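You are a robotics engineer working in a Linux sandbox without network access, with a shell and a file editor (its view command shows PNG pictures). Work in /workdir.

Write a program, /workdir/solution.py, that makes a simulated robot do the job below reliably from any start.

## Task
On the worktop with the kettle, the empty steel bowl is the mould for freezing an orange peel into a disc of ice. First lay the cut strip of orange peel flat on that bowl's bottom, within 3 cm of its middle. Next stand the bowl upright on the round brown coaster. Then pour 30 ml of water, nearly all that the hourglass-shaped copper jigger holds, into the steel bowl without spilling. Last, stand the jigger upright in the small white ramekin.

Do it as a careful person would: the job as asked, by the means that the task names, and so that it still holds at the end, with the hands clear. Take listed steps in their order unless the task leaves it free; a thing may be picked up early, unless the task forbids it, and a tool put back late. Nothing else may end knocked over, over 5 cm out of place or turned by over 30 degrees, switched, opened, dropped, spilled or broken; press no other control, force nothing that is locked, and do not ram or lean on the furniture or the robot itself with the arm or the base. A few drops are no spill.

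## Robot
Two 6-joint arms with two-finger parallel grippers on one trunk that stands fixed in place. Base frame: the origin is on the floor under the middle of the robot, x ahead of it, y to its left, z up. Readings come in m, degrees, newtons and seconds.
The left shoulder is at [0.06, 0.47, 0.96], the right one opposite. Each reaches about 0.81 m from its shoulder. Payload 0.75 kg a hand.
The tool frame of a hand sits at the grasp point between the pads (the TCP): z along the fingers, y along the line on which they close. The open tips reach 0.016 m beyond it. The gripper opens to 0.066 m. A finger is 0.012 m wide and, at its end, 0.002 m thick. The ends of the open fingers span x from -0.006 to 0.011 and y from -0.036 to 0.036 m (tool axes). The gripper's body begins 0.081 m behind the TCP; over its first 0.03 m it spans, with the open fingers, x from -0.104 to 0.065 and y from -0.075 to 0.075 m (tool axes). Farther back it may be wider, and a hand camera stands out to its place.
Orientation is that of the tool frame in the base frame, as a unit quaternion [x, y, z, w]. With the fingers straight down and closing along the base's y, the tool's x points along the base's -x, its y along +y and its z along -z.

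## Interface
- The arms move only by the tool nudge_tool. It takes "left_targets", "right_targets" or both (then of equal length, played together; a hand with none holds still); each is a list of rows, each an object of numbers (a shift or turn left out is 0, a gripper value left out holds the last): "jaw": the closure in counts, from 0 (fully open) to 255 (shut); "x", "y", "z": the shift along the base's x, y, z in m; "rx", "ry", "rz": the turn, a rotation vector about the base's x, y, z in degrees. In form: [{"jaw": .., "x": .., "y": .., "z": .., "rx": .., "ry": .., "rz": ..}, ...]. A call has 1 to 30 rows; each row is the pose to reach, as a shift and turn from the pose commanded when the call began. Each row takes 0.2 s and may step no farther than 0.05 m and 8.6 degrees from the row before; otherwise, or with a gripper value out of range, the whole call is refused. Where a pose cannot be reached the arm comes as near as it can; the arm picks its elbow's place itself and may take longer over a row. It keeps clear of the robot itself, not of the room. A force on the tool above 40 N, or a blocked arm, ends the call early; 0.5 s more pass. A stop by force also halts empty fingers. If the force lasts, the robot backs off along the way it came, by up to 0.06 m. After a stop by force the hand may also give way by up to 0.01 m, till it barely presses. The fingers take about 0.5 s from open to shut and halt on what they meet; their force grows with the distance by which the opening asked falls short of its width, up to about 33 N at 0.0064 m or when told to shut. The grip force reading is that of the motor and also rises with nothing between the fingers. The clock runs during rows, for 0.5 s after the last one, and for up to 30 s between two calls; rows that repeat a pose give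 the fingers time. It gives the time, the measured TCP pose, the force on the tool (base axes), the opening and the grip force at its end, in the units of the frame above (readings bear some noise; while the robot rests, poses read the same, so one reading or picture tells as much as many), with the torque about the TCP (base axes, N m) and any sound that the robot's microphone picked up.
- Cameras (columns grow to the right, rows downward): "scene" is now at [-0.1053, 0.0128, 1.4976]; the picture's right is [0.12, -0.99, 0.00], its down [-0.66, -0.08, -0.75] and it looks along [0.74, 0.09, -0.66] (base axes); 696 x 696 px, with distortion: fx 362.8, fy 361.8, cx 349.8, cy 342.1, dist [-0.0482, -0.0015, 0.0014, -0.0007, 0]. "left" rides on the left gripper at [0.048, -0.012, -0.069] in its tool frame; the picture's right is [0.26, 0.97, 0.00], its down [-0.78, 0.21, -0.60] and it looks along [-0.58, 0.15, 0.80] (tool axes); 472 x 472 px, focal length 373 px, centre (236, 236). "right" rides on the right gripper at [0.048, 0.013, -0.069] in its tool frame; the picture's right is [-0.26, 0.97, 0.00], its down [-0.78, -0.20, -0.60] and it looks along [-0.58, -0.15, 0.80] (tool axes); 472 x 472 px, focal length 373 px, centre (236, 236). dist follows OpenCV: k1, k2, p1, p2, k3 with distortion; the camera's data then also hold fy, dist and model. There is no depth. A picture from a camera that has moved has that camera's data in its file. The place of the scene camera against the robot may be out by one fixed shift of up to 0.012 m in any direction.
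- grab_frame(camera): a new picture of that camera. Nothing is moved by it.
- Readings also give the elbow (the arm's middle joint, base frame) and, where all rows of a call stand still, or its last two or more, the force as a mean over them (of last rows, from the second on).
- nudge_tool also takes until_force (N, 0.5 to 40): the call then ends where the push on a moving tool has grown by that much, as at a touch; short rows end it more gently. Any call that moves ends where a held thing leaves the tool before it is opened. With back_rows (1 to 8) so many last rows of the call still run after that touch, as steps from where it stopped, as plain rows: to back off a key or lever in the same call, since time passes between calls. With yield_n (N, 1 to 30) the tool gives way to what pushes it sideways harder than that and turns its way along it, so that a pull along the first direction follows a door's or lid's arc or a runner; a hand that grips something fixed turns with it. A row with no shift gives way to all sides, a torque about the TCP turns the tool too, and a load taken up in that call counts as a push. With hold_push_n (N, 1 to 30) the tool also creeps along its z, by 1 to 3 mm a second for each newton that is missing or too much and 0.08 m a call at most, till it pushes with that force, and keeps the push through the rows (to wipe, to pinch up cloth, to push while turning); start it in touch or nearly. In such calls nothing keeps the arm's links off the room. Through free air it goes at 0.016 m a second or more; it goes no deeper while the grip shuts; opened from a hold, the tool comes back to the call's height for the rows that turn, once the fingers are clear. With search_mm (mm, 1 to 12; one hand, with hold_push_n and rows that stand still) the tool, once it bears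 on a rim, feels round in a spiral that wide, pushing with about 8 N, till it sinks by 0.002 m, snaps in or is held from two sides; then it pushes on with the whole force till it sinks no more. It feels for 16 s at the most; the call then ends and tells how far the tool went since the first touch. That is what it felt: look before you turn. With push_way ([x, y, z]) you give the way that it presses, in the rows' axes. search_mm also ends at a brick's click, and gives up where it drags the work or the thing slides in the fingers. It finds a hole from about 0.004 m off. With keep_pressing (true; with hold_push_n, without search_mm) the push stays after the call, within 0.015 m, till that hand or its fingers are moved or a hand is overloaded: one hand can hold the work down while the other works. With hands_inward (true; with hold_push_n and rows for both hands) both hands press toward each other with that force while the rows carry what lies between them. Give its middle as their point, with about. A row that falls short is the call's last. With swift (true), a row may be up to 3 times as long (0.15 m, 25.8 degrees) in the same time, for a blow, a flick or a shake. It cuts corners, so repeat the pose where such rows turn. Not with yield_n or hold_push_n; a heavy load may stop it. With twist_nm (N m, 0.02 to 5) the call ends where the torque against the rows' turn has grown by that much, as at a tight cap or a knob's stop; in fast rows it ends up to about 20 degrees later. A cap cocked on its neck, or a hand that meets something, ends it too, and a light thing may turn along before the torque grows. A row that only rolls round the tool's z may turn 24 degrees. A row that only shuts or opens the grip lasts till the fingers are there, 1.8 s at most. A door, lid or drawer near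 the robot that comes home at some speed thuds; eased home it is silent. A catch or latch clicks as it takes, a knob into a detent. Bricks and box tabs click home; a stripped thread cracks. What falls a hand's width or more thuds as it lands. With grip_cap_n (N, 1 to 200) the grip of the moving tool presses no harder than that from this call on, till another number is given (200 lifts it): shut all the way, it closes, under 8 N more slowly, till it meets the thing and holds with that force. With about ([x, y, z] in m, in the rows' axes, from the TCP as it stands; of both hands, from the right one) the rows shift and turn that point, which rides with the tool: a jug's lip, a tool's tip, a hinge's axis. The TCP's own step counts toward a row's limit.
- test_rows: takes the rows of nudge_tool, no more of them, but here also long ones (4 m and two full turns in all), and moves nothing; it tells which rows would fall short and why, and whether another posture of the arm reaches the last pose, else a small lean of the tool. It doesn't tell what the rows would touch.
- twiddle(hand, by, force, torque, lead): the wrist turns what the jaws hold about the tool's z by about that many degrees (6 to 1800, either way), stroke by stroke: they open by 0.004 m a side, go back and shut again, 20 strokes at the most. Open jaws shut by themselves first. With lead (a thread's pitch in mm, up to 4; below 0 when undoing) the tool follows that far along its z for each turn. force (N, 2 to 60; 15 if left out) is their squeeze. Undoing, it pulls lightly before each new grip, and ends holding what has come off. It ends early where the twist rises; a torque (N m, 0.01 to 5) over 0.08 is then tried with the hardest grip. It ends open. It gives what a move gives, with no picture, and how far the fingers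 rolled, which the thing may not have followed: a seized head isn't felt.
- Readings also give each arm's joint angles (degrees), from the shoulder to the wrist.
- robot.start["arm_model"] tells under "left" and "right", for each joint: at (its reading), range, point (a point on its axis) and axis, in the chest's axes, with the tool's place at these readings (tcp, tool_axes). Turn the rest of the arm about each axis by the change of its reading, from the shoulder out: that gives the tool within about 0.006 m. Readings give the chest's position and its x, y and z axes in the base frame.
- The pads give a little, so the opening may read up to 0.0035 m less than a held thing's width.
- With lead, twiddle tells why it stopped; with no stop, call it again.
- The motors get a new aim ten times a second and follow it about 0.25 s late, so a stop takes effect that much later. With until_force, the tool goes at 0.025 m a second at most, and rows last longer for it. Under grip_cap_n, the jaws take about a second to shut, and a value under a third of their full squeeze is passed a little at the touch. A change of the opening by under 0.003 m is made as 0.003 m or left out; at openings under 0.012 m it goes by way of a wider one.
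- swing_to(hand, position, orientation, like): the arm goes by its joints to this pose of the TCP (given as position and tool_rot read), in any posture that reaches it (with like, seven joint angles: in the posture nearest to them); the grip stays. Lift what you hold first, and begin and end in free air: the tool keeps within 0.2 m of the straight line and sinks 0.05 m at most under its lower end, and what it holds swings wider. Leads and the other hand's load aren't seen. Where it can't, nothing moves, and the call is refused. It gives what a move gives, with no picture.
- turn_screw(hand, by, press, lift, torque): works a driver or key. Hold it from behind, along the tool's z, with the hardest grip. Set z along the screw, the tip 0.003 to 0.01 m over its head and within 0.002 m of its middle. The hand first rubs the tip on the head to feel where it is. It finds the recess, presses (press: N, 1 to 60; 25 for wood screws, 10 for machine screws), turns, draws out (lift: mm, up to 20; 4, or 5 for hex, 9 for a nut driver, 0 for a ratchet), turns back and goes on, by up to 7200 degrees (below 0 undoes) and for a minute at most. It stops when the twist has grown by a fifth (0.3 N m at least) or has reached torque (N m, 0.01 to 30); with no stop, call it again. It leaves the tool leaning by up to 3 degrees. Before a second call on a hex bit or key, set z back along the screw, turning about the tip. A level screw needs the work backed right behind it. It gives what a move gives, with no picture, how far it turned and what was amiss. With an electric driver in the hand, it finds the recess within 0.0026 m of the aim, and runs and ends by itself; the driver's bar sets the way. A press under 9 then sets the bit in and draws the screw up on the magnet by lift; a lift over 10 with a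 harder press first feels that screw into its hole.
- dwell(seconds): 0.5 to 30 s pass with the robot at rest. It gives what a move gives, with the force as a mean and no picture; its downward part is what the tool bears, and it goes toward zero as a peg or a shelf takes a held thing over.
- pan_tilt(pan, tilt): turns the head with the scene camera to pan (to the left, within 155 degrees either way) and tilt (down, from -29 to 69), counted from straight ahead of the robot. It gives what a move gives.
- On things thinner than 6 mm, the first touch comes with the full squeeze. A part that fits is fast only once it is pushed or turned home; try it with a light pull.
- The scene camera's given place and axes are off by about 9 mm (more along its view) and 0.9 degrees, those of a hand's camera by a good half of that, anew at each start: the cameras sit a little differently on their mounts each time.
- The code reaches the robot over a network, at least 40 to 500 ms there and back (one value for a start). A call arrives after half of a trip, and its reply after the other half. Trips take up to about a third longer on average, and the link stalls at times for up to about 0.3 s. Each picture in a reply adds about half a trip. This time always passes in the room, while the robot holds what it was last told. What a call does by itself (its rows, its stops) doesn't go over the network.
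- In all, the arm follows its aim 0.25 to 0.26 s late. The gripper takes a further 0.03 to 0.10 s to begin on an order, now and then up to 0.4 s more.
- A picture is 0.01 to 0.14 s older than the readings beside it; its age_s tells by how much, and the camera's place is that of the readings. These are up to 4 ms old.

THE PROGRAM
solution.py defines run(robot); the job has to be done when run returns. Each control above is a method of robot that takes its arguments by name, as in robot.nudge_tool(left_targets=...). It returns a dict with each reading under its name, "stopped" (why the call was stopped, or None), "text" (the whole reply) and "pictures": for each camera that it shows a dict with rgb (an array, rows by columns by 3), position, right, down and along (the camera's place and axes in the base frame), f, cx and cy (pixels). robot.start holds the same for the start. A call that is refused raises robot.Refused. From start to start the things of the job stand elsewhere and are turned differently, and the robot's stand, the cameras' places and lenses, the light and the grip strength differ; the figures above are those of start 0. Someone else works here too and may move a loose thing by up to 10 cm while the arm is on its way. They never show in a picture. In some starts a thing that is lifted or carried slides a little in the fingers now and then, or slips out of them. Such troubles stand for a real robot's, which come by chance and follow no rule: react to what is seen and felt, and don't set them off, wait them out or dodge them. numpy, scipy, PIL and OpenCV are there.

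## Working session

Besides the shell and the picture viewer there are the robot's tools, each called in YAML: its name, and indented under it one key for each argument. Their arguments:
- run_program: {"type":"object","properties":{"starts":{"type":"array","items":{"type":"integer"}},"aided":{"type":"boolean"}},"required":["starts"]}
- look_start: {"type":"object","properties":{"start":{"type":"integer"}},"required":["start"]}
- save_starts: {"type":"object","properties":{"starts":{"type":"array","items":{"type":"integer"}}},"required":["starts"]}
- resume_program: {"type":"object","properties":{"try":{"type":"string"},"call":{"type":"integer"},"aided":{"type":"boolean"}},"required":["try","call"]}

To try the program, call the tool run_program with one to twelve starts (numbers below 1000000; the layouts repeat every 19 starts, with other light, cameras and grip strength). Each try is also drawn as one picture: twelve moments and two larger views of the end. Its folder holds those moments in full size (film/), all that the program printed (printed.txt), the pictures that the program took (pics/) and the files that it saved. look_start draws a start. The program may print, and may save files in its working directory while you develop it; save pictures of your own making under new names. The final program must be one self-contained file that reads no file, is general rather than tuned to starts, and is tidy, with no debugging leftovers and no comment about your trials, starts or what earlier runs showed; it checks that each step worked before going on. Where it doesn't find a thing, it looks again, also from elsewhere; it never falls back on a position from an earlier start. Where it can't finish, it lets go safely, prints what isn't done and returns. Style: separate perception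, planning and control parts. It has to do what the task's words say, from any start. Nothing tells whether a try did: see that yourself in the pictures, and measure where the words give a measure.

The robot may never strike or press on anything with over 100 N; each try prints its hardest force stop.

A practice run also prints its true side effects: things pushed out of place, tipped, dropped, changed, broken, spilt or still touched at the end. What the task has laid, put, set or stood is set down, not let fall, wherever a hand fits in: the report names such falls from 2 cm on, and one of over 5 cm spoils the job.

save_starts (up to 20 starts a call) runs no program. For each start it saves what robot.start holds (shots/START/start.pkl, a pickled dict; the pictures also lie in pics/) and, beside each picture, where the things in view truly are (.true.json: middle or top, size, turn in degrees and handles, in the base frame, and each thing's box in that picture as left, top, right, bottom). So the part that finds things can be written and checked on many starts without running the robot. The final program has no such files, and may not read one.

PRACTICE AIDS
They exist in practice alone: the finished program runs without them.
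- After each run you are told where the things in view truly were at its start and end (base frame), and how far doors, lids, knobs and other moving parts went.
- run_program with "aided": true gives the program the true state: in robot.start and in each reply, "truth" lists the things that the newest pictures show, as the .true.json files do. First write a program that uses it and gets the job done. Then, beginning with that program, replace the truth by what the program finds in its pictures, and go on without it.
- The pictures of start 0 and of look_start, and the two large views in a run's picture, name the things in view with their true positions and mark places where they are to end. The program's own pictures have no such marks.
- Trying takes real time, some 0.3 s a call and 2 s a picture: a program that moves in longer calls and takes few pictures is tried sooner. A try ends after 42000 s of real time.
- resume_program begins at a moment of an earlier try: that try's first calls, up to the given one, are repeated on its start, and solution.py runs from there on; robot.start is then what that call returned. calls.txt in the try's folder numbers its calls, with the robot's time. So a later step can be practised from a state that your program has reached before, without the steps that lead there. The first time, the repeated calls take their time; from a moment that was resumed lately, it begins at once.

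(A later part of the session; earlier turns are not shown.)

```bash
cd /workdir; cat src/c_world.py src/d_plan.py
```

```text
# ======================================================================================================
# Perception: what is known of the things, the cameras and the joints
# ======================================================================================================

THINGS = ("peel", "bowl", "coaster", "jigger", "ramekin")
JOINT_SLOP = np.array([0.12, 0.2, 0.2, 0.5, 0.5, 0.6])      # share of a joint's error that varies with posture
Load = namedtuple("Load", "name pose")                      # a held thing and its pose in the tool frame


class World:
    """A Kalman filter over the errors of cameras and joints and the places of the things."""

    def __init__(self):
        spreads = {"room": [1.0], "scene camera": [0.012] * 3 + [1.0] * 3}
        for side in SHOULDERS:
            spreads[side + " camera"] = [0.007] * 3 + [0.55] * 3
            spreads[side + " joints"] = [0.7, 0.8, 0.8, 2, 2, 3]
            spreads[side + " slop"] = list(JOINT_SLOP)
        spreads.update({name: [1.0, 1.0] for name in THINGS})
        ends = np.cumsum([len(spread) for spread in spreads.values()])
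        self.slots = {key: np.arange(end - len(spreads[key]), end) for key, end in zip(spreads, ends)}
        self.state = np.zeros(ends[-1])
        self.covariance = np.diag(np.concatenate(list(spreads.values())) ** 2)
        self.known = set()          # things whose place on the worktop is known
        self.fixtures = {}          # other obstacles, as (foot, radius, height)
        self.loads = {side: None for side in SHOULDERS}
        self.peel_axis, self.peel_width = 0.0, 0.0

    def foot(self, name, state=None):
        return at_height((self.state if state is None else state)[self.slots[name]], self.floor_under(name))

    def floor_under(self, name):
        bearers = {"peel": ("bowl", "coaster"), "bowl": ("coaster",), "jigger": ("ramekin", "coaster")}
        for bearer in bearers.get(name, ()):
            apart = gap(self.state[self.slots[name]], self.state[self.slots[bearer]])
            if bearer in self.known and apart < SHAPES[bearer].radius:
                return self.floor_under(bearer) + FLOORS[bearer]
        return TOP

    def put(self, name, place, spread):
        self._blur(name, 0, spread)
        self.state[self.slots[name]] = place[:2]
        self.known.add(name)

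    def joint_errors(self, side, state=None):
        state = self.state if state is None else state
        return state[self.slots[side + " joints"]] + state[self.slots[side + " slop"]]

    def arm_moved(self, side, degrees):
        keep = np.exp(-degrees / 40)
        self._blur(side + " slop", keep, JOINT_SLOP * np.sqrt(1 - keep ** 2))

    def head_moved(self):
        self._blur("scene camera", 1, [0.005] * 3 + [0.5] * 3)

    def _blur(self, key, keep, spread):
        slot = self.slots[key]
        self.state[slot] *= keep
        self.covariance[slot] *= keep
        self.covariance[:, slot] *= keep
        self.covariance[slot, slot] += np.square(spread)

    def _slopes(self, keys, function, state):
        value = function(state)
        slopes = np.zeros((len(value), len(state)))
        for index in np.concatenate([self.slots[key] for key in keys]):
            nudged = state.copy()
            nudged[index] += 1e-4
            slopes[:, index] = (function(nudged) - value) / 1e-4
        return value, slopes

    def foresee(self, keys, function):
        """Value and covariance of a function of the state that depends on these slots."""
        value, slopes = self._slopes(keys, function, self.state)
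        return value, slopes @ self.covariance @ slopes.T

    def surprise(self, keys, misses):
        value, spread = self.foresee(keys, misses)
        return float(np.sqrt(value @ np.linalg.solve(spread + np.eye(len(value)), value)))

    def correct(self, keys, misses, softness=(None, None)):
        """Takes in a measurement; misses(state) is counted in its standard deviations.

        There is one pass for each softness: the size from which on a miss counts as an outlier.
        """
        state = self.state
        for soft in softness:
            value, slopes = self._slopes(keys, misses, state)
            noise = np.ones(len(value)) if soft is None else 1 + (value / soft) ** 2
            spread = slopes @ self.covariance @ slopes.T + np.diag(noise)
            gain = np.linalg.solve(spread, slopes @ self.covariance).T
            state = self.state + gain @ (slopes @ (state - self.state) - value)
        covariance = self.covariance - gain @ slopes @ self.covariance
        self.state, self.covariance = state, (covariance + covariance.T) / 2


class View:
    """A picture that is tied to the World: it is posed by the World's state and corrects it."""

    WORKTOP = [(x, y) for x in (0.33, 0.53, 0.73) for y in (-0.4, -0.2, 0.0, 0.2, 0.4)]

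    def __init__(self, picture, world, camera, mount):
        self.picture, self.world, self.camera, self.mount = picture, world, camera, mount
        self.carrier = picture.camera @ mount.inverse()
        self.keys = [camera + " camera"]
        if camera in SHOULDERS:
            self.keys += [camera + " joints", camera + " slop"]
            self.joints = joints_for(camera, self.carrier)
        self.sightings = {}
        self.repose()

    def mount_at(self, state):
        error = state[self.world.slots[self.camera + " camera"]]
        return Pose(error[:3], turn(error[3:])) @ self.mount

    def camera_at(self, state):
        if self.camera not in SHOULDERS:
            return self.carrier @ self.mount_at(state)
        return tool_pose(self.camera, self.joints + self.world.joint_errors(self.camera, state)) @ self.mount_at(state)

    def repose(self):
        self.picture.camera = self.camera_at(self.world.state)

    def hide(self, points, margin):
        if self.picture.camera.to_inner(points)[:, 2].min() > 0.005:
            self.picture.hide(self.picture.project(points), margin)

    def use_fingers(self, width):
        """Corrects the hand camera's mount by where the fingers show; tells whether they were found."""
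        mount = self.picture.camera = self.mount_at(self.world.state)
        shift = locate_fingers(self.picture, width)
        if shift is not None:
            seen = mount.to_inner(shift)

            def misses(state):
                return (self.mount_at(state).to_inner(np.zeros(3)) - seen) / 0.001

            if self.world.surprise(self.keys[:1], misses) < 5:
                self.world.correct(self.keys[:1], misses)
        self.repose()
        return shift is not None

    def use_straight_edges(self):
        """Corrects the camera's turn by the edges that run along the room's axes."""
        normals, mids, lengths = straight_edges(self.picture)
        keys = self.keys + ["room"]

        def slants(state):
            axes = about_z(state[self.world.slots["room"][0]]) @ self.camera_at(state).R
            return normals @ axes.T / np.sqrt(1.05 - (mids @ axes.T) ** 2)

        if len(lengths) < 2:
            return
        slant, spread = self.world.foresee(keys, lambda state: slants(state).ravel())
        noise = 0.004 + 0.35 / lengths
        doubt = np.sqrt(np.diag(spread)).reshape(-1, 3)
        off = np.abs(slant).reshape(-1, 3) / np.hypot(doubt, noise[:, None])
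        rows = np.flatnonzero((off.min(1) < 3) & (np.sort(off, axis=1)[:, 1] > 3))
        axes = off.argmin(1)[rows]
        if len(rows) >= 2 and (len(rows) >= 6 or doubt[rows, axes].max() < 0.025):
            noise = noise[rows] * np.sqrt(np.maximum(1, np.bincount(axes)[axes] / 10))
            self.world.correct(keys, lambda state: slants(state)[rows, axes] / noise, (4, 2, 1, 1))
            self.repose()

    def _points(self, name):
        foot = self.world.foot(name)
        return foot + (Shape.circle(0.005, 0.03, 8) if name == "peel" else SHAPES[name].surface())

    def _share_shown(self, name):
        points = self._points(name)
        return (self.picture.shows(self.picture.project(points))
                & (self.picture.camera.to_inner(points)[:, 2] > 0.02)).mean()

    def _measure(self, name, feet, reach, lifts, least):
        """A point of the thing as (its place, its height over the foot, its covariance), or None."""
        if name == "peel":
            patch = find_peel(self.picture, feet[0] + UP * 0.005, reach if len(feet) == 1 else 0.6)
            if not (patch and patch.whole):
                return None
            way = patch.middle - self.picture.camera.p
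            if self.camera in SHOULDERS or name not in self.world.known:
                self.world.peel_axis, self.world.peel_width = long_axis(patch.outline)
            return patch.middle, 0.005, np.outer(way, way) * 0.2 ** 2 + np.eye(3) * 0.0015 ** 2
        found = find_shape(self.picture, SHAPES[name], feet, reach, lifts)
        if not found or found[1] < least or found[0].quality < 0.3:
            return None
        if found[0].share < (0.12 if reach < 0.06 and found[0].quality > 0.85 else 0.2):
            return None
        seen = self.sightings[name] = found[0]
        if any(gap(seen.pose.p, foot) < radius for foot, radius, _ in self.world.fixtures.values()):
            return None
        return seen.pose.to_outer(UP * seen.middle), seen.middle, seen.covariance

    def _take_in(self, name, point, height, covariance):
        """Corrects the World by a measured point; only a clear sighting may tell it that a thing has moved."""
        camera, keys = self.picture.camera, self.keys + [name]
        seen = camera.to_inner(point)
        covariance = (camera.R.T @ covariance @ camera.R + np.outer(seen, seen) * 0.012 ** 2
                      + np.eye(3) * (0.0007 + 0.002 * seen[2]) ** 2)
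        whiten = np.linalg.inv(np.linalg.cholesky(covariance))

        def misses(state):
            return whiten @ (self.camera_at(state).to_inner(self.world.foot(name, state) + UP * height) - seen)

        if name not in self.world.known or self.world.surprise(keys, misses) > 4:
            sighting = self.sightings.get(name)
            if sighting and name in self.world.known and sighting.quality * min(sighting.share, 0.5) < 0.25:
                return False
            self.world.put(name, point, 0.1)
            if self.world.surprise(keys, misses) > 3:
                whiten = whiten / self.world.surprise(keys, misses)
        self.world.correct(keys, misses)
        self.repose()
        return True

    def _spot(self, name, wanted):
        """Looks for one thing: at its place, then round about, and on the whole worktop if it is lost."""
        found = None
        if name in self.world.known:
            foot, shown = self.world.foot(name), self._share_shown(name)
            _, spread = self.world.foresee(self.keys + [name],
                                           lambda state: self.camera_at(state).to_inner(self.world.foot(name, state)))
            reach = np.clip(2.5 * np.sqrt(np.trace(spread)), 0.012, 0.05)
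            lifts = np.arange(-1, 1.1, 0.5) * reach / 2 if reach > 0.02 else (0.0,)
            if shown > 0.15:
                found = self._measure(name, [foot], reach + 0.01 * (name == "peel"), lifts, 0.1)
            if not found and (wanted or shown > 0.7):
                found = self._measure(name, [foot], 0.125, (0.0,), 0.2)
        elif wanted:
            feet = sorted((at_height(spot, TOP) for spot in self.WORKTOP), key=lambda foot: gap(foot, (0.5, 0)))
            found = self._measure(name, feet, 0.1, (-0.01, 0.01), 0.17)
        return bool(found) and self._take_in(name, *found)

    def spot_things(self, wanted):
        """Takes in all things that show, the nearest first, and returns their names."""
        def distance(name):
            if name not in self.world.known:
                return 0 if name == "peel" else 10
            top = self._points(name)[:, 2].max()
            nested = 0.06 * (name in ("peel", "jigger"))
            return np.linalg.norm(at_height(self.world.foot(name), top) - self.picture.camera.p) - nested

        seen = set()
        for name in sorted(THINGS, key=distance):
            if self._spot(name, name in wanted):
                seen.add(name)
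                if name != "peel":
                    self.hide(self._points(name), 1)
        return seen

    def spot_fixtures(self):
        feet = [at_height(spot, TOP) for spot in self.WORKTOP + [(0.53, -0.6), (0.73, -0.6)]]
        kettle = find_shape(self.picture, SHAPES["kettle"], feet, 0.1)
        if kettle and kettle[1] > 0.08:
            self.world.fixtures["kettle"] = (kettle[0].pose.p, 0.11, 0.25)
        fruit = [patch.middle for area, patch in find_patches(self.picture, "fruit", TOP + 0.06)
                 if area > 0.004 and np.linalg.norm(patch.middle[:2]) < 1.1]
        if fruit:
            self.world.fixtures["fruit"] = (at_height(fruit[0], TOP), 0.115, 0.09)


class Eyes:
    """Takes pictures and brings the World up to date with them."""

    def __init__(self, link, world):
        self.link, self.world = link, world
        self.mounts = {}
        self.finger_checks = {side: 0 for side in SHOULDERS}

    def view(self, camera):
        """A new View in which the robot and what it holds are marked as hidden."""
        picture = Picture(self.link.picture(camera))
        if camera not in SHOULDERS:
            view = View(picture, self.world, camera, Pose(np.zeros(3), picture.camera.R))
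            for side in SHOULDERS:
                elbow, wrist, tool = arm_chain(side, self.true_joints(side))
                for part in [link_points(SHOULDERS[side], elbow), link_points(elbow, wrist)]:
                    view.hide(part, 2)
                for part in GRIPPER_PARTS:
                    view.hide(tool.to_outer(part), 2)
        else:
            if camera not in self.mounts:
                self.mounts[camera] = self.link.pose(camera).inverse() @ picture.camera
            view = View(picture, self.world, camera, self.mounts[camera])
            if self.finger_checks[camera] < 3 and self.link.width(camera) > 0.045 and not self.world.loads[camera]:
                self.finger_checks[camera] += view.use_fingers(self.link.width(camera))
        for side in [camera] if camera in SHOULDERS else SHOULDERS:
            tool = tool_pose(side, self.true_joints(side))
            for finger in (-1, 1):
                view.hide(tool.to_outer(finger_corners(self.link.width(side), finger)), 6 if side == camera else 2)
        return view

    def true_joints(self, side):
        return joints_for(side, self.link.pose(side)) + self.world.joint_errors(side)

    def look(self, camera, *wanted):
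        """Looks at all things, and harder for the wanted ones; returns the View and the names of those seen."""
        view = self.view(camera)
        for side, load in self.world.loads.items():
            if load and camera in (side, "scene"):
                self._check_load(view, side, load)
        if camera not in SHOULDERS:
            view.use_straight_edges()
< truncated lines 304-404 >
...tools[-1].to_outer(body)
        heights.append((np.interp(np.hypot(points[:, 0], points[:, 1]), *BOWL_BERTH) - points[:, 2]).max())
    heights[0] = SHAPES["bowl"].height + MARGIN + SAG + JIGGER.height
    for k in range(1, len(angles)):
        heights[k] = max(heights[k:] + [heights[k - 1] - 0.003 * angles[1]])
    course = [tool.shifted(UP * height) for tool, height in zip(tools, heights)]
    return course, np.mean(heights[len(angles) // 2:])


class Planner:
    """Chooses poses and paths for one arm, clear of what the World holds."""

    def __init__(self, world, side):
        self.world, self.side = world, side

    def bearing(self, point):
        return heading(point - SHOULDERS[self.side])

    def _obstacles(self, skip):
        things = [(self.world.foot(name), SHAPES[name].radius, SHAPES[name].height)
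                  for name in self.world.known if name not in skip and name in ("bowl", "jigger", "ramekin")]
        rows = [(*foot[:2], radius, foot[2] + height) for foot, radius, height in
                things + list(self.world.fixtures.values())]
        return np.array(rows).reshape(-1, 4)

    def _gauge(self, width, load, skip, floor):
        """A function that gives the clearance of the arm at some joint angles."""
        hand = np.vstack(GRIPPER_PARTS + [finger_points(width), load_points(load)])
        x, y, radius, top = self._obstacles(skip).T

        def clearance(q):
            elbow, wrist, tool = arm_chain(self.side, q)
            points = np.vstack([tool.to_outer(hand), link_points(elbow, wrist)])
            beside = np.hypot(points[:, :1] - x, points[:, 1:2] - y) - radius
            above = points[:, 2:] - top
            apart = np.where((beside > 0) & (above > 0), np.hypot(beside, above), np.maximum(beside, above))
            return min(apart.min(initial=1), points[:, 2].min() - floor)

        return clearance

    def _best(self, options, now, width, load=None, skip=(), extra=None):
        """The cheapest of the options (cost, poses) that is in reach and clear, or None."""
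        clearance, best = self._gauge(width, load, skip, TOP - MARGIN), None
        for cost, poses in sorted(options, key=lambda option: option[0]):
            if best and cost >= best.cost:
                break
            joints = np.array([joints_for(self.side, pose) for pose in poses])
            room = joint_room(joints)
            if room < 0 or np.abs(np.diff(joints, axis=0)).max(initial=0) > 60:
                continue
            cost += 0.3 * max(0, 10 - room) + 0.012 * np.abs(joints[0] - now).sum()
            if best and cost >= best.cost:
                continue
            clear = min(clearance(q) for q in joints)
            cost += 300 * max(0, MARGIN - clear) + (extra(poses) if extra else 0)
            if clear > 0.002 and cost < (best.cost if best else 1e3):
                best = Plan(cost, poses)
        return best

    # ---- paths ----

    def straight(self, start, goal):
        """Joint angles along the straight line from the joint angles `start` to the pose `goal`."""
        first = tool_pose(self.side, start)
        distance, angle = first.apart(goal)
        parts = np.linspace(0, 1, int(max(distance / 0.012, angle / 4)) + 2)
        return np.array([start] + [joints_for(self.side, first.towards(goal, part)) for part in parts[1:]])

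    def swept(self, start, goal):
        end = joints_for(self.side, goal)
        return np.linspace(start, end, int(np.abs(end - start).max() / 2.5) + 2)

    def _ways(self, start, goal, level_only):
        """Candidate paths as lists of legs, the lowest and shortest first."""
        first = tool_pose(self.side, start)
        low, aside = max(first.p[2], goal.p[2]), np.cross(UP, unit(goal.p - first.p))
        stations = [[]]
        for rise in (0, 0.03, 0.06, 0.1, 0.15):
            ends = [Pose(at_height(pose.p, low + rise), pose.R) for pose in (first, goal)]
            stations += [ends, ends[:1], ends[1:]]
            stations += [[ends[0], ends[0].towards(ends[1], 0.5).shifted(aside * by), ends[1]]
                         for by in (0.05, -0.05, 0.11, -0.11)]
        for vias, kind in itertools.product(stations, (self.straight,) if level_only else (self.straight, self.swept)):
            legs, q = [], start
            for pose in vias + [goal]:
                legs.append(kind(q, pose))
                q = legs[-1][-1]
            yield legs

    def route(self, start, goal, width, load, skip=()):
        """Legs of joint angles that lead to `goal` clear of all things; a load stays level."""
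        load = load and Load(load.name, load.pose.shifted(-SAG * load.pose.R[:, 2]))
        clearance = self._gauge(width, load, skip, TOP)
        ends = [start, joints_for(self.side, goal)]
        tight = [(tool_pose(self.side, q).p, clearance(q)) for q in ends]
        least_room = min(0, joint_room(np.array(ends))) - 2
        best, best_spare = None, -0.012
        for legs in self._ways(start, goal, load is not None):
            path = np.vstack(legs)
            if joint_room(path) < least_room or np.abs(np.diff(path, axis=0)).max() > 20:
                continue
            spare = 1
            for q in path:
                here = tool_pose(self.side, q).p
                need = min([MARGIN] + [clear + 0.3 * np.linalg.norm(here - end) for end, clear in tight])
                spare = min(spare, clearance(q) - need)
                if spare <= best_spare:
                    break
            if spare > best_spare:
                best, best_spare = legs, spare
            if spare > -0.003:
                break
        if best is None:
            raise Trouble("there is no clear way for the %s arm" % self.side)
        return best

    # ---- poses ----

    def rest(self):
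        return Pose(SHOULDERS[self.side] * [0, 1.06, 0] + [0.28, 0, TOP + 0.25], pointing(0, 88))

    def drawn_back(self, pose, by):
        """The pose that lies back along the fingers by that much, or as far as the arm reaches."""
        poses = [pose.shifted(-part * by * pose.R[:, 2]) for part in np.linspace(1, 0, 8)]
        return next((back for back in poses if joint_room(joints_for(self.side, back)) > -4), pose)

    def aside(self, load, now):
        """A pose that keeps a load upright and the arm out of the scene camera's view of the things."""
        options = []
        for x, out, z, yaw in itertools.product((0.34, 0.42), (0.95, 0.8), (0.06, 0.14), range(0, 360, 20)):
            foot = np.array([x, out * SHOULDERS[self.side][1], TOP + z])
            options.append((10 * (x + z - out), [Pose(foot, about_z(yaw)) @ load.pose.inverse()]))
        return self._best(options, now, JIGGER_OPENING, load)

    def view_of(self, point, distance, pitch, mount, now):
        """A pose from which the hand's camera sees `point`, with the fingers about `pitch` below level."""
        target = mount.to_outer(unit([0, -0.15, 1]) * distance)
        options = []
        for more, swing, far in itertools.product((0, -10, -20, -30, 10), (0, 25, -25, 50, -50), (1, 1.25, 0.8)):
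            R = pointing(self.bearing(point) + swing, pitch + more)
            pose = Pose(point - R @ (mount.p + (target - mount.p) * far), R)
            if pose.p[2] < TOP + 0.24:
                options.append((abs(more) / 5 + abs(swing) / 25 + 10 * abs(far - 1), [pose]))
        return self._best(options, now, OPEN)

    def peel_pick(self, now):
        """Poses over and at the peel, leaning no more than its way into the bowl needs."""
        foot, options = self.world.foot("peel"), []
        for lean, turned, flip in itertools.product((0, 10, -10, 20, -20, 30, -30), (0, 10, -10, 20, -20), (0, 180)):
            R = pointing(self.world.peel_axis + turned + flip, 90 + lean)
            grasp = Pose(foot - TIP * R[:, 2] + UP * 0.006 * abs(np.sin(np.radians(lean))), R)
            options.append((abs(lean) / 4 + abs(turned) / 3, [grasp.shifted(UP * 0.065), grasp]))
        onward = {}

        def laying(poses):
            key = round(poses[1].R[2, 0], 2)
            if key not in onward:
                onward[key] = self.peel_lay(Load("peel", hold_for(poses[1], foot)), now)
            return onward[key].cost if onward[key] else 500

        return self._best(options, now, PEEL_OPENING, None, (), laying)

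    def _rim_cost(self, poses):
        """Cost of the gripper's body coming near the bowl's rim at the second of these poses."""
        body = poses[1].to_outer(np.vstack(GRIPPER_PARTS)) - self.world.foot("bowl")
        near_rim = np.abs(np.hypot(body[:, 0], body[:, 1]) - SHAPES["bowl"].radius) < 0.022
        spare = body[near_rim, 2].min(initial=1) - SHAPES["bowl"].height
        return 1e3 if spare < 0.003 else 400 * max(0, 0.015 - spare)

    def peel_lay(self, load, now):
        """Poses over the bowl and with the peel on its bottom."""
        bottom = self.world.foot("bowl") + UP * FLOORS["bowl"]
        outward, options = level(self.bearing(bottom)), []
        for yaw, short, tip in itertools.product(range(0, 360, 15), (0, 0.008), (0, 10, 20)):
            peel = Pose(bottom - short * outward, turn(-tip * np.cross(UP, outward)) @ about_z(yaw))
            lay = peel.shifted(UP * 0.03 * np.sin(np.radians(tip))) @ load.pose.inverse()
            options.append((300 * short + tip, [lay.shifted(UP * 0.078), lay]))
        return self._best(options, now, PEEL_OPENING, load, ("bowl",), self._rim_cost)

    def peel_slide(self, now):
        """Poses over a peel that lies in the bowl, with the fingertips on it, and with it in the bowl's middle."""
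        foot, options = self.world.foot("peel"), []
        way = at_height(self.world.foot("bowl") - foot, 0)
        for lean, swing in itertools.product((0, 10, 20, 30), range(-90, 91, 30)):
            R = turn(-lean * level(self.bearing(foot) + 90)) @ pointing(self.bearing(foot) + swing, 90)
            touch = Pose(foot + UP * 0.003 - TIP * R[:, 2], R)
            options.append((lean / 4 + 2 * abs(R[:, 1] @ unit(way)),
                            [touch.shifted(UP * 0.07 + way / 2), touch, touch.shifted(way)]))
        return self._best(options, now, SLIDE_OPENING, None, ("bowl",), self._rim_cost)

    def bowl_pick(self, now):
        """Poses over and at the bowl's rim, at a place from which it can be stood on the coaster."""
        foot, options = self.world.foot("bowl"), []
        for swing, lean, flip in itertools.product(range(-100, 101, 20), (6, 14, 22, 30), (90, -90)):
            inward = level(self.bearing(foot) + swing)
            R = turn(-lean * np.cross(UP, inward)) @ pointing(heading(inward) + flip, 90)
            grasp = Pose(foot - 0.0785 * inward + UP * 0.047, R)
            options.append((abs(swing) / 25 + (lean - 6) / 3, [grasp.shifted(-0.055 * R[:, 2]), grasp]))
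        onward = {}

        def standing_cost(poses):
            key = round(poses[1].R[2, 1], 2)
            if key not in onward:
                load = Load("bowl", hold_for(poses[1], foot))
                onward[key] = self.bowl_stand(load, joints_for(self.side, poses[1]))
            return onward[key].cost if onward[key] else 1e3

        return self._best(options, now, BOWL_OPENING, None, ("bowl",), standing_cost)

    def bowl_stand(self, load, now):
        """Poses over the coaster, with the bowl on it, and clear of its rim again."""
        foot = self.world.foot("coaster") + UP * FLOORS["coaster"]
        for x, y, radius, _ in self._obstacles(("bowl",)):
            spare = gap(foot, (x, y)) - radius - SHAPES["bowl"].radius
            foot = foot + unit(foot - [x, y, foot[2]]) * np.clip(0.018 - spare, 0, 0.006)
        options = []
        for yaw in range(0, 360, 10):
            stand = Pose(foot, about_z(yaw)) @ load.pose.inverse()
            options.append((0, [stand.shifted(UP * 0.03), stand, stand.shifted(-0.05 * stand.R[:, 2])]))
        return self._best(options, now, BOWL_OPENING, load, ("bowl",))

    def jigger_pick(self, now, tilt):
        """Poses before and at the jigger, for a hold that allows pouring (unless tilt is None) and standing it."""
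        foot, options = self.world.foot("jigger"), []
        for swing, pitch in itertools.product(range(-72, 73, 8), (32, 38, 26)):
            R = pointing(self.bearing(foot) + swing, pitch)
            grasp = Pose(foot + UP * JIGGER_GRIP + 0.002 * level(self.bearing(foot) + swing), R)
            options.append((abs(swing) / 25 + abs(pitch - 33) / 3,
                            [grasp.shifted(-0.075 * R[:, 2]), grasp.shifted(-0.035 * R[:, 2]), grasp]))
        onward = {}

        def later_cost(poses):
            q = joints_for(self.side, poses[-1])
            key = (round(poses[-1].R[2, 2], 2), q[3] > 0)
            if key not in onward:
                load = Load("jigger", hold_for(poses[-1], foot))
                plans = [self.jigger_stand(load, q)] + ([self.pour(load, q, tilt)] if tilt else [])
                onward[key] = sum(plan.cost if plan else 1e3 for plan in plans)
            return onward[key]

        in_ramekin = self.world.floor_under("jigger") > TOP + FLOORS["coaster"]
        return self._best(options, now, JIGGER_OPENING, None, ("jigger", "ramekin")[:1 + in_ramekin], later_cost)

    def pour(self, load, now, tilt):
        """Poses from upright over the bowl to `tilt`, at even steps, that pour into the hollow of the peel."""
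        aim, hold, options = self.world.foot("bowl"), facing(load.pose), []
        if "peel" in self.world.known and gap(self.world.foot("peel"), aim) < 0.03:
            offset = at_height(self.world.foot("peel") - aim, 0)
            aim = aim + offset * 0.012 / max(0.012, np.linalg.norm(offset))
        for way in (30, 45, 60, 75, 90, -30, -45, -60, -75, -90):
            course, fall = pouring_course(hold, tilt, way)
            for swing in range(-96, 97, 8):
                frame = Pose(aim, about_z(self.bearing(aim) + swing))
                options.append((abs(swing) / 40 + 400 * (fall - 0.08), [frame @ tool for tool in course]))
        return self._best(options, now, JIGGER_WAIST, load, ("bowl", "jigger"), self._stretch_cost)

    def _stretch_cost(self, poses):
        """Cost of a nearly straight elbow, at which the joints' friction reads as a force that stops the arm."""
        return 0.5 * max(0, 50 - min(joints_for(self.side, pose)[2] for pose in poses))

    def jigger_stand(self, load, now):
        """Poses over the ramekin, with the jigger in it, and drawn back from it."""
        foot = self.world.foot("ramekin") + UP * FLOORS["ramekin"]
        grip, options = facing(load.pose).inverse(), []
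        for swing in range(-72, 73, 8):
            stand = Pose(foot, about_z(self.bearing(foot) + swing)) @ grip
            options.append((abs(swing) / 25,
                            [stand.shifted(UP * 0.065), stand, stand.shifted(UP * 0.012 - 0.075 * stand.R[:, 2])]))
        return self._best(options, now, JIGGER_OPENING, None, ("jigger", "ramekin"))
```

```bash
cd /workdir; cat src/e_arm.py
```

```text
# ======================================================================================================
# Control
# ======================================================================================================

QUICK, BRISK, CALM, SLOW = 0.036, 0.026, 0.018, 0.007       # paces, in m a row
DEAD_BAND = np.array([0.12, 0.7, 0.35, 0.2, 0.3, 0.05])     # by so much a joint's aim must lead it against friction
FINEST = np.array([0.07, 0.07, 0.08, 0.25, 0.2, 0.4])       # no joint is turned back for less than this
HELD_WIDTHS = {"bowl": (0.0009, 0.015), "jigger": (0.015, 0.042)}


class Link:
    """Calls the robot and keeps its newest readings."""

    def __init__(self, robot):
        self.robot, self.readings = robot, robot.start

    def call(self, control, **arguments):
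        try:
            reply = getattr(self.robot, control)(**arguments)
        except self.robot.Refused as refusal:
            raise Trouble("%s was refused: %s" % (control, refusal))
        if "left_position" in reply:
            self.readings = reply
        return reply

    def picture(self, camera):
        return self.call("grab_frame", camera=camera)["pictures"][camera]

    def pose(self, side):
        return Pose(np.array(self.readings[side + "_position"]),
                    Rotation.from_quat(self.readings[side + "_tool_rot"]).as_matrix())

    def width(self, side):
        return self.readings[side + "_width"]


class Arm:
    """Moves one arm so that its true joint angles, as the World knows them, follow a path."""

    def __init__(self, link, world, side):
        self.link, self.world, self.side = link, world, side
        self.planner = Planner(world, side)
        self._start_afresh()

    def _start_afresh(self):
        self.aim = joints_for(self.side, self.link.pose(self.side))
        self.lead = np.zeros(6)

    @property
    def joints(self):
        return joints_for(self.side, self.link.pose(self.side)) + self.world.joint_errors(self.side)

    @property
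    def pose(self):
        return tool_pose(self.side, self.joints)

    @property
    def width(self):
        return self.link.width(self.side)

    @property
    def load(self):
        return self.world.loads[self.side]

    @property
    def load_tilt(self):
        return angle_between((self.pose @ self.load.pose).R[:, 2], UP)

    def _nudge(self, rows, **options):
        before, width = self.joints, self.width
        reply = self.link.call("nudge_tool", **{self.side + "_targets": rows}, **options)
        self.world.arm_moved(self.side, np.abs(self.joints - before).max())
        if self.load and self.load.name == "jigger":        # its cone parts the fingers as it slides down
            slide = np.clip((self.width - width) / JIGGER_TAPER, -0.001, SAG)
            self.world.loads[self.side] = Load("jigger", self.load.pose.shifted(-slide * self.load.pose.R[:, 2]))
        if reply["stopped"] or any("out of reach" in key for key in reply):
            self._start_afresh()
        if reply["stopped"]:
            raise Halted("the %s arm was stopped: %s" % (self.side, reply["stopped"]))

    def _aim_along(self, aims):
        """Sends joint aims as rows of tool poses."""
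        steps = [self.aim]
        for aim in aims:
            distance, angle = tool_pose(self.side, steps[-1]).apart(tool_pose(self.side, aim))
            steps.extend(np.linspace(steps[-1], aim, int(max(distance / 0.044, angle / 7.5)) + 2)[1:])
        for first in range(1, len(steps), 30):
            origin, rows = tool_pose(self.side, self.aim), []
            for self.aim in steps[first:first + 30]:
                pose = tool_pose(self.side, self.aim)
                values = [*(pose.p - origin.p), *rotvec(pose.R @ origin.R.T)]
                rows.append(dict(zip(("x", "y", "z", "rx", "ry", "rz"), map(float, values))))
            self._nudge(rows)

    def _pass_through(self, stations):
        """One row for each of these joint angles, with each joint led against its friction."""
        turning_point, aims = self.joints, []
        offset = self.aim - self.lead - turning_point
        for q in stations:
            moving = np.abs(q - turning_point) > FINEST
            self.lead = np.where(moving, np.sign(q - turning_point) * DEAD_BAND, self.lead)
            turning_point = np.where(moving, q, turning_point)
            aims.append(q + offset + self.lead)
        self._aim_along(aims)

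    def follow(self, path, pace, stride=24):
        """Goes along a path of joint angles, and makes up for the lag after every `stride` rows."""
        poses = [tool_pose(self.side, q) for q in path]
        lengths = [max(distance, angle / 170, np.abs(change).max() / 260) + 1e-9 for (distance, angle), change in
                   zip((a.apart(b) for a, b in zip(poses, poses[1:])), np.diff(path, axis=0))]
        along = np.concatenate([[0], np.cumsum(lengths)])
        time = np.linspace(0, 1, int(along[-1] / pace) + 2)[1:]
        eased = (time - 0.07 * np.sin(2 * np.pi * time)) * along[-1]
        stations = np.column_stack([np.interp(eased, along, column) for column in np.transpose(path)])
        for chunk in np.array_split(stations, -(-len(stations) // stride)):
            self._pass_through(chunk)

    def settle(self, goal, tolerance):
        for _ in range(7):
            distance, angle = self.pose.apart(goal)
            if distance < tolerance and angle < 0.4 + 400 * tolerance:
                return
            self.follow(self.planner.swept(self.joints, goal), SLOW)
        if self.pose.apart(goal)[0] > 0.008 + tolerance:
            raise Trouble("the %s arm does not get to its place" % self.side)

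    def glide(self, goal, tolerance=0.0018, pace=SLOW):
        """A short straight move close to things."""
        path = self.planner.straight(self.joints, goal)
        if joint_room(path[-1]) < -8 or np.abs(np.diff(path, axis=0)).max() > 25:
            raise Trouble("the %s arm cannot reach that far" % self.side)
        self.follow(path, pace, stride=4)
        self.settle(goal, tolerance)

    def travel(self, goal, skip=()):
        """A move of any length round the things that are in the way."""
        for leg in self.planner.route(self.joints, goal, self.width, self.load, skip):
            if np.abs(leg[-1] - self.joints).max() > 0.5:
                self.follow(np.vstack([self.joints, leg[1:]]), CALM if self.load else BRISK, 10)
                self.settle(tool_pose(self.side, leg[-1]), 0.006)

    def sweep(self, poses, pace):
        """Straight moves through these poses, without a stop."""
        path = [self.joints]
        for pose in poses:
            path.extend(self.planner.straight(path[-1], pose)[1:])
        self.follow(np.array(path), pace)

    def dash(self, goal):
        """Like travel, in one go and less exactly, for a hand that has nothing to spill."""
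        self.follow(np.vstack(self.planner.route(self.joints, goal, self.width, self.load)), QUICK)

    def lower(self, goal, beyond):
        """Feels down to `goal`, and up to `beyond` further; tells whether it met something, and then rests on it."""
        step, held_back, free_offset = 0.003, 0.0, self.aim - self.lead - self.joints
        for _ in range(60):
            z = self.pose.p[2]
            if z < goal.p[2] - beyond + 0.001:
                return False
            self._pass_through([joints_for(self.side, Pose(at_height(goal.p, z - step), goal.R))])
            missing = step - (z - self.pose.p[2])
            held_back = max(0.0, held_back + missing - 0.0007)
            if held_back == 0:
                free_offset = self.aim - self.lead - self.joints
            if held_back > np.interp(z - goal.p[2], (0.005, 0.015), (0.0035, 0.02)):     # joints stick at times
                break
        self.lead = np.zeros(6)
        self._aim_along([self.joints + free_offset])
        return True

    def set_jaws(self, width, force=200, step=OPEN):
        steps = max(1, int(abs(width - self.width) / step))
        jaws = np.clip(255 * (1 - np.linspace(self.width, width, steps + 1)[1:] / OPEN), 0, 255)
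        self._nudge([{"jaw": float(jaw)} for jaw in (*jaws, jaws[-1], jaws[-1])], grip_cap_n=force)
```

```bash
cd /workdir; cat src/f_job.py
```

```text
# ======================================================================================================
# The job
# ======================================================================================================

POUR = 30.0             # ml
CLINGING = 6.5          # ml that stay in a briefly tilted jigger beyond what its shape holds
FILLS = POUR / np.array([1, 0.82, 0.7])     # ml of which POUR is "nearly all": the least, the likeliest, the most
PEEL_BENDS = 0.8, 0.72  # the peel is held by its own spring, bent to this share of its width: at first, at last
LIGHT_GRIP = 7          # N
GENTLY = 0.0032         # m a row by which the fingers let go
POUR_PACE = 0.014       # m a row: the jigger empties in about four seconds
ATTEMPTS = 8


def need(plan, what):
    if plan is None:
        raise Trouble("there is no reachable and clear pose to " + what)
    return plan.poses


def pouring_tilt(water):
    """Tilt at which a jigger that holds so many ml gives POUR."""
    return tilt_to_keep(max(water - POUR - CLINGING, 0.1)) + np.clip(POUR + CLINGING - water - 1, 0, 3)


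class Job:
    def __init__(self, robot):
        self.link, self.world = Link(robot), World()
        self.eyes = Eyes(self.link, self.world)
        self.arms = {side: Arm(self.link, self.world, side) for side in SHOULDERS}
        self.taken_at, self.peel_picks = {}, 0
        self.jigger_arm, self.water, self.poured = None, None, False

    # ---- looking ----

    def sees(self, camera, name):
        return name in self.eyes.look(camera, name)[1]

    def turn_head(self, pan, tilt):
        if np.abs(np.subtract(self.link.readings["head pan, tilt"], (pan, tilt))).max() > 1:
            self.link.call("pan_tilt", pan=pan, tilt=tilt)
            self.world.head_moved()

    def free_arms(self):
        return [arm for arm in self.arms.values() if not arm.load]

    def rest(self, *arms):
        for arm in arms:
            if arm.load:
                arm.travel(need(arm.planner.aside(arm.load, arm.joints), "hold the %s aside" % arm.load.name)[0])
            else:
                arm.travel(arm.planner.rest())

    def look_from(self, arm, point, distance, pitch, *wanted):
        """Points a hand's camera at a place and looks; returns the View and the names of the things seen."""
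        arm.set_jaws(OPEN)
        plan = arm.planner.view_of(point, distance, pitch, self.eyes.mounts[arm.side], arm.joints)
        if plan:
            arm.travel(plan.poses[0])
        return self.eyes.look(arm.side, *wanted)

    def find(self, name):
        """Looks for a thing from ever more places until it is seen."""
        if self.sees("scene", name):
            return
        self.rest(*self.arms.values())
        if self.sees("scene", name):
            return
        spots = [at_height((0.48, y), TOP) for y in (0.1, -0.15, 0.33, -0.33)]
        spots[:0] = [self.world.foot(thing) for thing in (name, "bowl")[:1 + (name == "peel")]
                     if thing in self.world.known]
        for spot in spots:
            arm = min(self.free_arms(), key=lambda free: gap(SHOULDERS[free.side], spot))
            found = name in self.look_from(arm, spot, 0.3, 85, name)[1]
            self.rest(arm)
            if found:
                return
            self.world.known.discard(name)
            if self.sees("scene", name):
                return
        for pan in (25, -25):
            self.turn_head(pan, 42)
            found = self.sees("scene", name)
            self.turn_head(0, 45)
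            if found:
                return
        raise Trouble("the %s is not to be seen" % name)

    def survey(self):
        """Clears the view, finds all things, and lets each hand's camera learn how its arm really stands."""
        self.turn_head(0, 45)
        self.eyes.look("scene", "jigger")
        for arm in self.arms.values():
            self.eyes.look(arm.side)
            self.rest(arm)
        self.world.known.clear()
        self.eyes.view("scene").spot_fixtures()
        self.eyes.look("scene", *THINGS)
        for name in THINGS:
            if name not in self.world.known:
                self.find(name)

    def get_bearings(self, arm, *names):
        """A look from afar with the wall's tiles in view, which tells the errors of the joints."""
        middle = np.mean([self.world.foot(name) for name in names], axis=0)
        self.look_from(arm, middle + UP * 0.06, 0.36, 62, *names)

    def close_in(self, arm, name, plan, what, go=None):
        """Goes to the first pose of a plan and looks again, until the thing is where the plan has it."""
        go = go or arm.travel
        for _ in range(5):
            if name not in self.world.known:
                self.find(name)
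            go(need(plan(), what)[0])
            if not any([self.sees("scene", name), self.sees(arm.side, name)]):
                before = self.world.foot(name)
                self.find(name)
                if gap(before, self.world.foot(name)) > 0.01:
                    continue
                arm.travel(need(plan(), what)[0])
            poses = need(plan(), what)
            distance, angle = arm.pose.apart(poses[0])
            if distance < 0.02 and angle < 12:
                return poses
        raise Trouble("the %s does not stay in its place" % name)

    def shift_of(self, name, *cameras):
        """Looks at a thing once more, just before a hand gets to it; returns by how much its place has changed."""
        before = self.world.foot(name)
        for camera in cameras:
            self.eyes.look(camera, name)
        shift = self.world.foot(name) - before
        if np.linalg.norm(shift) > 0.012:
            raise Trouble("the %s has been moved" % name)
        return shift

    # ---- taking and letting go ----

    def holds(self, arm, name):
        if name == "peel":
            return self.eyes.peel_between_fingers(arm.side)
        least, most = HELD_WIDTHS[name]
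        return least < arm.width < most

    def take(self, arm, name, rise):
        """Lifts what the closed fingers hold, and checks that it comes along."""
        if not self.holds(arm, name):
            raise Trouble("the fingers missed the " + name)
        hold = hold_for(arm.pose, self.world.foot(name))
        if name != "bowl":
            hold = hold.shifted([0, -(hold.p + hold.R[:, 2] * JIGGER_GRIP * (name == "jigger"))[1], 0])
        self.world.loads[arm.side], self.taken_at[arm.side] = Load(name, hold), arm.pose
        self.world.known.discard(name)
        self.world.arm_moved(arm.side, 15)
        lifted = arm.pose.shifted(UP * rise)
        try:
            arm.glide(lifted, 0.004)
        except Halted:      # the robot takes a peel that bends for a lost one
            self.check_hold(arm)
            arm.glide(lifted, 0.004)
        self.check_hold(arm)

    def check_hold(self, arm):
        if not self.holds(arm, arm.load.name):
            raise Trouble("the %s has slipped from the fingers" % arm.load.name)

    def forget_load(self, arm):
        self.world.put(arm.load.name, (arm.pose @ arm.load.pose).p, 0.02)
        self.world.loads[arm.side] = None

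    def let_go(self, arm, back):
        """Opens the fingers, and draws them back along their length."""
        name = arm.load.name
        self.forget_load(arm)
        if name == "jigger":
            arm.set_jaws(0.048, step=0.0055)
            raised = arm.pose.shifted(UP * 0.012)
            arm.sweep([raised, arm.planner.drawn_back(raised, back)], CALM)
        else:
            arm.set_jaws(PEEL_OPENING if name == "peel" else 0.025, step=GENTLY)
            arm.glide(arm.planner.drawn_back(arm.pose, back), 0.008, 0.6 * CALM)

    def recover(self):
        """Brings each hand clear of the things after a step went wrong."""
        for arm in self.arms.values():
            if arm.load and not self.holds(arm, arm.load.name):
                self.forget_load(arm)
            pose = arm.pose
            if arm.load:
                arm.glide(pose.shifted(UP * np.clip(TOP + 0.06 - (pose @ arm.load.pose).p[2], 0, 0.04)), 0.006)
            elif pose.p[2] < TOP + 0.09:
                arm.set_jaws(max(arm.width + 0.012, 0.046), step=GENTLY)
                arm.glide(pose.shifted(UP * 0.01), 0.004)
                arm.glide(arm.planner.drawn_back(arm.pose, 0.065), 0.008)

    def put_back(self, arm):
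        """Sets what the hand holds down where it was taken from."""
        spot = self.taken_at[arm.side]
        arm.travel(spot.shifted(UP * 0.03))
        arm.lower(spot, 0.008)
        self.let_go(arm, 0.07)

    def empty_hands(self, but):
        for arm in self.arms.values():
            if arm.load and arm.load.name != but:
                self.put_back(arm)

    # ---- the peel ----

    def peel_lies_right(self, within=0.02):
        return {"peel", "bowl"} <= self.world.known and gap(self.world.foot("peel"), self.world.foot("bowl")) < within

    def pick_peel(self, arm):
        arm.set_jaws(PEEL_OPENING)
        over, grasp = self.close_in(arm, "peel", lambda: arm.planner.peel_pick(arm.joints), "take the peel")
        arm.glide(over.towards(grasp, 0.3), 0.004)
        grasp = grasp.shifted(self.shift_of("peel", arm.side))
        arm.glide(grasp.shifted(UP * 0.012), 0.0025)
        if arm.lower(grasp, 0.01):
            self.note_touch(arm, grasp.p[2])
        self.peel_picks += 1
        arm.set_jaws(np.interp(self.peel_picks, (2, 4), PEEL_BENDS) * self.world.peel_width, LIGHT_GRIP)
        self.take(arm, "peel", 0.025)

    def note_touch(self, arm, z):
        """Tells the World that the TCP is at height z, unless that is far from what it holds."""
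        read, keys = joints_for(arm.side, self.link.pose(arm.side)), [arm.side + " joints", arm.side + " slop"]

        def misses(state):
            return (tool_pose(arm.side, read + self.world.joint_errors(arm.side, state)).p[2:] - z) / 0.002

        if self.world.surprise(keys, misses) < 3:
            self.world.correct(keys, misses)

    def set_peel_down(self, arm):
        over, lay = self.close_in(arm, "bowl", lambda: arm.planner.peel_lay(arm.load, arm.joints), "lay the peel")
        self.check_hold(arm)
        arm.glide(over, 0.004)
        arm.glide(lay.shifted(UP * 0.014), 0.003)
        lay = lay.shifted(self.shift_of("bowl", "scene"))
        if arm.lower(lay.shifted(UP * 0.004), 0.0):
            arm.glide(arm.pose.shifted(UP * 0.002), 0.003)
        self.let_go(arm, 0.075)

    def slide_peel(self, arm):
        """Draws a peel that lies off the middle of the bowl there, under the fingertips."""
        arm.set_jaws(OPEN)
        _, touch, middle = self.close_in(arm, "peel", lambda: arm.planner.peel_slide(arm.joints), "slide the peel")
        arm.set_jaws(SLIDE_OPENING)
        arm.glide(touch.shifted(UP * 0.014), 0.003)
        arm.lower(touch, 0.008)
        arm.follow(arm.planner.straight(arm.joints, Pose(at_height(middle.p, touch.p[2] - 0.003), middle.R)), SLOW, 3)
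        for name in ("bowl", "peel"):
            self.world.put(name, self.world.foot("bowl"), 0.015)
        arm.glide(middle.shifted(UP * 0.07), 0.008)

    def lay_peel(self):
        arm = self.arms["left"]
        if not arm.load:
            if self.taken_at:
                self.find("peel")
            if self.peel_lies_right():
                return
        if not arm.load and self.peel_lies_right(SHAPES["bowl"].radius):
            self.slide_peel(arm)
        else:
            if not arm.load:
                self.get_bearings(arm, "peel", "bowl", "coaster")
                self.pick_peel(arm)
            self.set_peel_down(arm)
        if not (self.sees(arm.side, "peel")
                or "peel" in self.look_from(arm, self.world.foot("bowl"), 0.22, 88, "peel", "bowl")[1]):
            self.find("peel")
        if not self.peel_lies_right():
            raise Trouble("the peel does not lie in the middle of the bowl")

    # ---- the bowl ----

    def bowl_stands_right(self, within=0.014):
        return ({"bowl", "coaster"} <= self.world.known
                and gap(self.world.foot("bowl"), self.world.foot("coaster")) < within)

    def pick_bowl(self, arm):
        arm.set_jaws(BOWL_OPENING)
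        over, grasp = self.close_in(arm, "bowl", lambda: arm.planner.bowl_pick(arm.joints), "take the bowl")
        arm.glide(over.towards(grasp, 0.35), 0.003)
        grasp = grasp.shifted(self.shift_of("bowl", arm.side))
        arm.glide(grasp)
        arm.set_jaws(0, LIGHT_GRIP)
        arm.set_jaws(0)
        self.world.known.discard("peel")
        self.take(arm, "bowl", 0.03)

    def stand_bowl(self):
        arm = self.arms["left"]
        self.empty_hands(but="bowl")
        if not arm.load:
            self.find("bowl")
            if self.bowl_stands_right():
                return
            self.pick_bowl(arm)
        for _ in range(4):
            self.eyes.look("scene", "coaster")
            over, stand, _ = need(arm.planner.bowl_stand(arm.load, arm.joints), "stand the bowl on the coaster")
            if arm.pose.apart(over)[0] < 0.012:
                break
            arm.travel(over)
            self.check_hold(arm)
        arm.glide(stand.shifted(UP * 0.016), 0.002)
        arm.lower(stand, 0.002)
        self.let_go(arm, 0.055)
        self.eyes.look(arm.side, "bowl")
        self.look_from(arm, self.world.foot("bowl"), 0.26, 88, "bowl", "peel")
        self.rest(arm)
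        if "bowl" not in self.eyes.look("scene", "bowl", "coaster")[1]:
            self.find("bowl")
        if not self.bowl_stands_right():
            raise Trouble("the bowl does not stand on the middle of the coaster")

    # ---- the jigger ----

    def choose_jigger_arm(self, tilt):
        plans = {side: arm.planner.jigger_pick(arm.joints, tilt) for side, arm in self.arms.items()}
        costs = {side: plan.cost + 8 * (side == "left") for side, plan in plans.items() if plan}
        if not costs:
            raise Trouble("neither arm can work the jigger")
        arm = self.arms[min(costs, key=costs.get)]
        self.rest(*(other for other in self.arms.values() if other is not arm))
        return arm

    def measure_water(self, arm):
        """Millilitres in the jigger, from the water's line on its wall."""
        amounts = []
        lowest, highest = water_line(FILLS[0]), water_line(FILLS[-1])
        for pitch, distance in ((88, 0.15), (80, 0.13), (96, 0.14), (72, 0.15), (84, 0.17)):
            mouth = self.world.foot("jigger") + UP * (JIGGER.height - 0.02)
            view, seen = self.look_from(arm, mouth, distance, pitch, "jigger")
            height = "jigger" in seen and water_height(view.picture, view.sightings["jigger"].pose, lowest, highest)
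            amounts += [water_in_jigger(height)] if height else []
            if len(amounts) > 1 and np.diff(sorted(amounts)).min() < 1.5:
                break
        return float(np.median(amounts if len(amounts) > 1 else amounts + [FILLS[1]]))

    def pick_jigger(self, tilt):
        self.find("jigger")
        arm = self.jigger_arm = self.choose_jigger_arm(tilt)
        self.get_bearings(arm, "jigger", "ramekin")
        if tilt and not self.water:
            self.water = self.measure_water(arm)
        arm.set_jaws(JIGGER_OPENING)
        before, near, grasp = self.close_in(arm, "jigger", lambda: arm.planner.jigger_pick(arm.joints, tilt),
                                            "take the jigger")
        arm.glide(before, 0.004)
        arm.glide(near, 0.003)
        grasp = grasp.shifted(self.shift_of("jigger", arm.side))
        arm.glide(grasp)
        arm.glide(grasp.shifted(self.shift_of("jigger", arm.side)))
        arm.set_jaws(0, LIGHT_GRIP)
        arm.set_jaws(0)
        self.take(arm, "jigger", 0.02)
        self.eyes.look(arm.side)

    def tilt_through(self, arm, stations, pace, stride):
        """Carries the jigger through these poses of its own, however it sits in the fingers by now."""
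        tools = [station @ facing(arm.load.pose).inverse() for station in stations]
        arm.follow(np.array([arm.joints] + [joints_for(arm.side, tool) for tool in tools]), pace, stride)
        self.check_hold(arm)
        return tools[-1]

    def pour_water(self):
        if self.poured:
            return
        if not (self.jigger_arm and self.jigger_arm.load):
            if "peel" in self.world.known and not self.peel_lies_right(0.026):
                self.lay_peel()
            self.stand_bowl()
            self.pick_jigger(pouring_tilt(self.water or FILLS[1]))
        arm, tilt = self.jigger_arm, pouring_tilt(self.water)
        poses = self.close_in(arm, "bowl", lambda: arm.planner.pour(arm.load, arm.joints, tilt), "pour")
        if not self.bowl_stands_right(0.022):
            self.put_back(arm)
            raise Trouble("the bowl no longer stands on the coaster")
        course = [pose @ facing(arm.load.pose) for pose in poses]
        dry = 1 + int(np.clip(tilt_to_keep(self.water) - 8, 0, 32) / tilt * (len(course) - 1))
        arm.settle(self.tilt_through(arm, course[:dry], CALM, 6), 0.004)
        try:
            shift = self.shift_of("bowl", arm.side, "scene")
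        except Trouble:
            self.tilt_through(arm, course[:1], CALM, 6)
            raise
        course = [station.shifted(shift) for station in course]
        self.tilt_through(arm, course[dry:], POUR_PACE, 24)
        for _ in range(3):
            if arm.load_tilt > tilt - 2:
                break
            self.tilt_through(arm, course[-1:], SLOW, 24)
        self.link.call("dwell", seconds=0.5)
        self.poured = arm.load_tilt > tilt - 4
        self.tilt_through(arm, [station.shifted(UP * 0.035) for station in course[-3:3:-1]] + course[:1], QUICK, 24)
        if not self.poured:
            raise Trouble("the jigger was not tilted far enough")

    def jigger_stands_right(self):
        return ({"jigger", "ramekin"} <= self.world.known
                and gap(self.world.foot("jigger"), self.world.foot("ramekin")) < 0.033)

    def stand_jigger(self):
        if not (self.jigger_arm and self.jigger_arm.load):
            self.find("jigger")
            if self.jigger_stands_right():
                return
            self.pick_jigger(None)
        arm = self.jigger_arm
        over, stand, _ = self.close_in(arm, "ramekin", lambda: arm.planner.jigger_stand(arm.load, arm.joints),
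                                       "stand the jigger in the ramekin", arm.dash)
        self.check_hold(arm)
        arm.sweep([over.shifted(UP * -0.01), stand.shifted(UP * 0.015)], CALM)
        arm.settle(stand.shifted(UP * 0.015), 0.006)
        arm.sweep([stand], SLOW)
        if arm.pose.p[2] > stand.p[2] + 0.01:
            raise Trouble("the jigger has not gone down to the ramekin's floor")
        self.let_go(arm, 0.075)
        seen = self.sees(arm.side, "jigger")
        arm.sweep([arm.pose.shifted(UP * 0.07)], QUICK)
        if not seen:
            self.find("jigger")
        if not self.jigger_stands_right():
            raise Trouble("the jigger does not stand in the ramekin")

    # ---- the whole ----

    def attempt(self, *steps):
        """Does these steps, with a few tries; returns None, or else why the last try failed."""
        reasons = []
        for _ in range(ATTEMPTS):
            try:
                if reasons:
                    self.recover()
                if len(reasons) > 1 and reasons[-1] == reasons[-2]:     # a new hold may do better
                    self.empty_hands(but=None)
                for step in steps:
                    step()
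                return None
            except Trouble as trouble:
                reasons.append(str(trouble))
                print("Trouble:", trouble)
        return reasons[-1]

    def run(self):
        steps = [("find the things", self.survey),
                 ("lay the peel in the bowl", self.lay_peel),
                 ("stand the bowl on the coaster", self.stand_bowl),
                 ("pour the water", self.pour_water),
                 ("stand the jigger in the ramekin", self.stand_jigger)]
        for number, (_, step) in enumerate(steps):
            reason = self.attempt(step)
            if reason:
                self.attempt(self.recover, lambda: self.empty_hands(but=None), lambda: self.rest(*self.free_arms()))
                print("Not done: %s (%s)." % (", ".join(task for task, _ in steps[number:]), reason))
                return
        print("Done.")


def run(robot):
    Job(robot).run()
```

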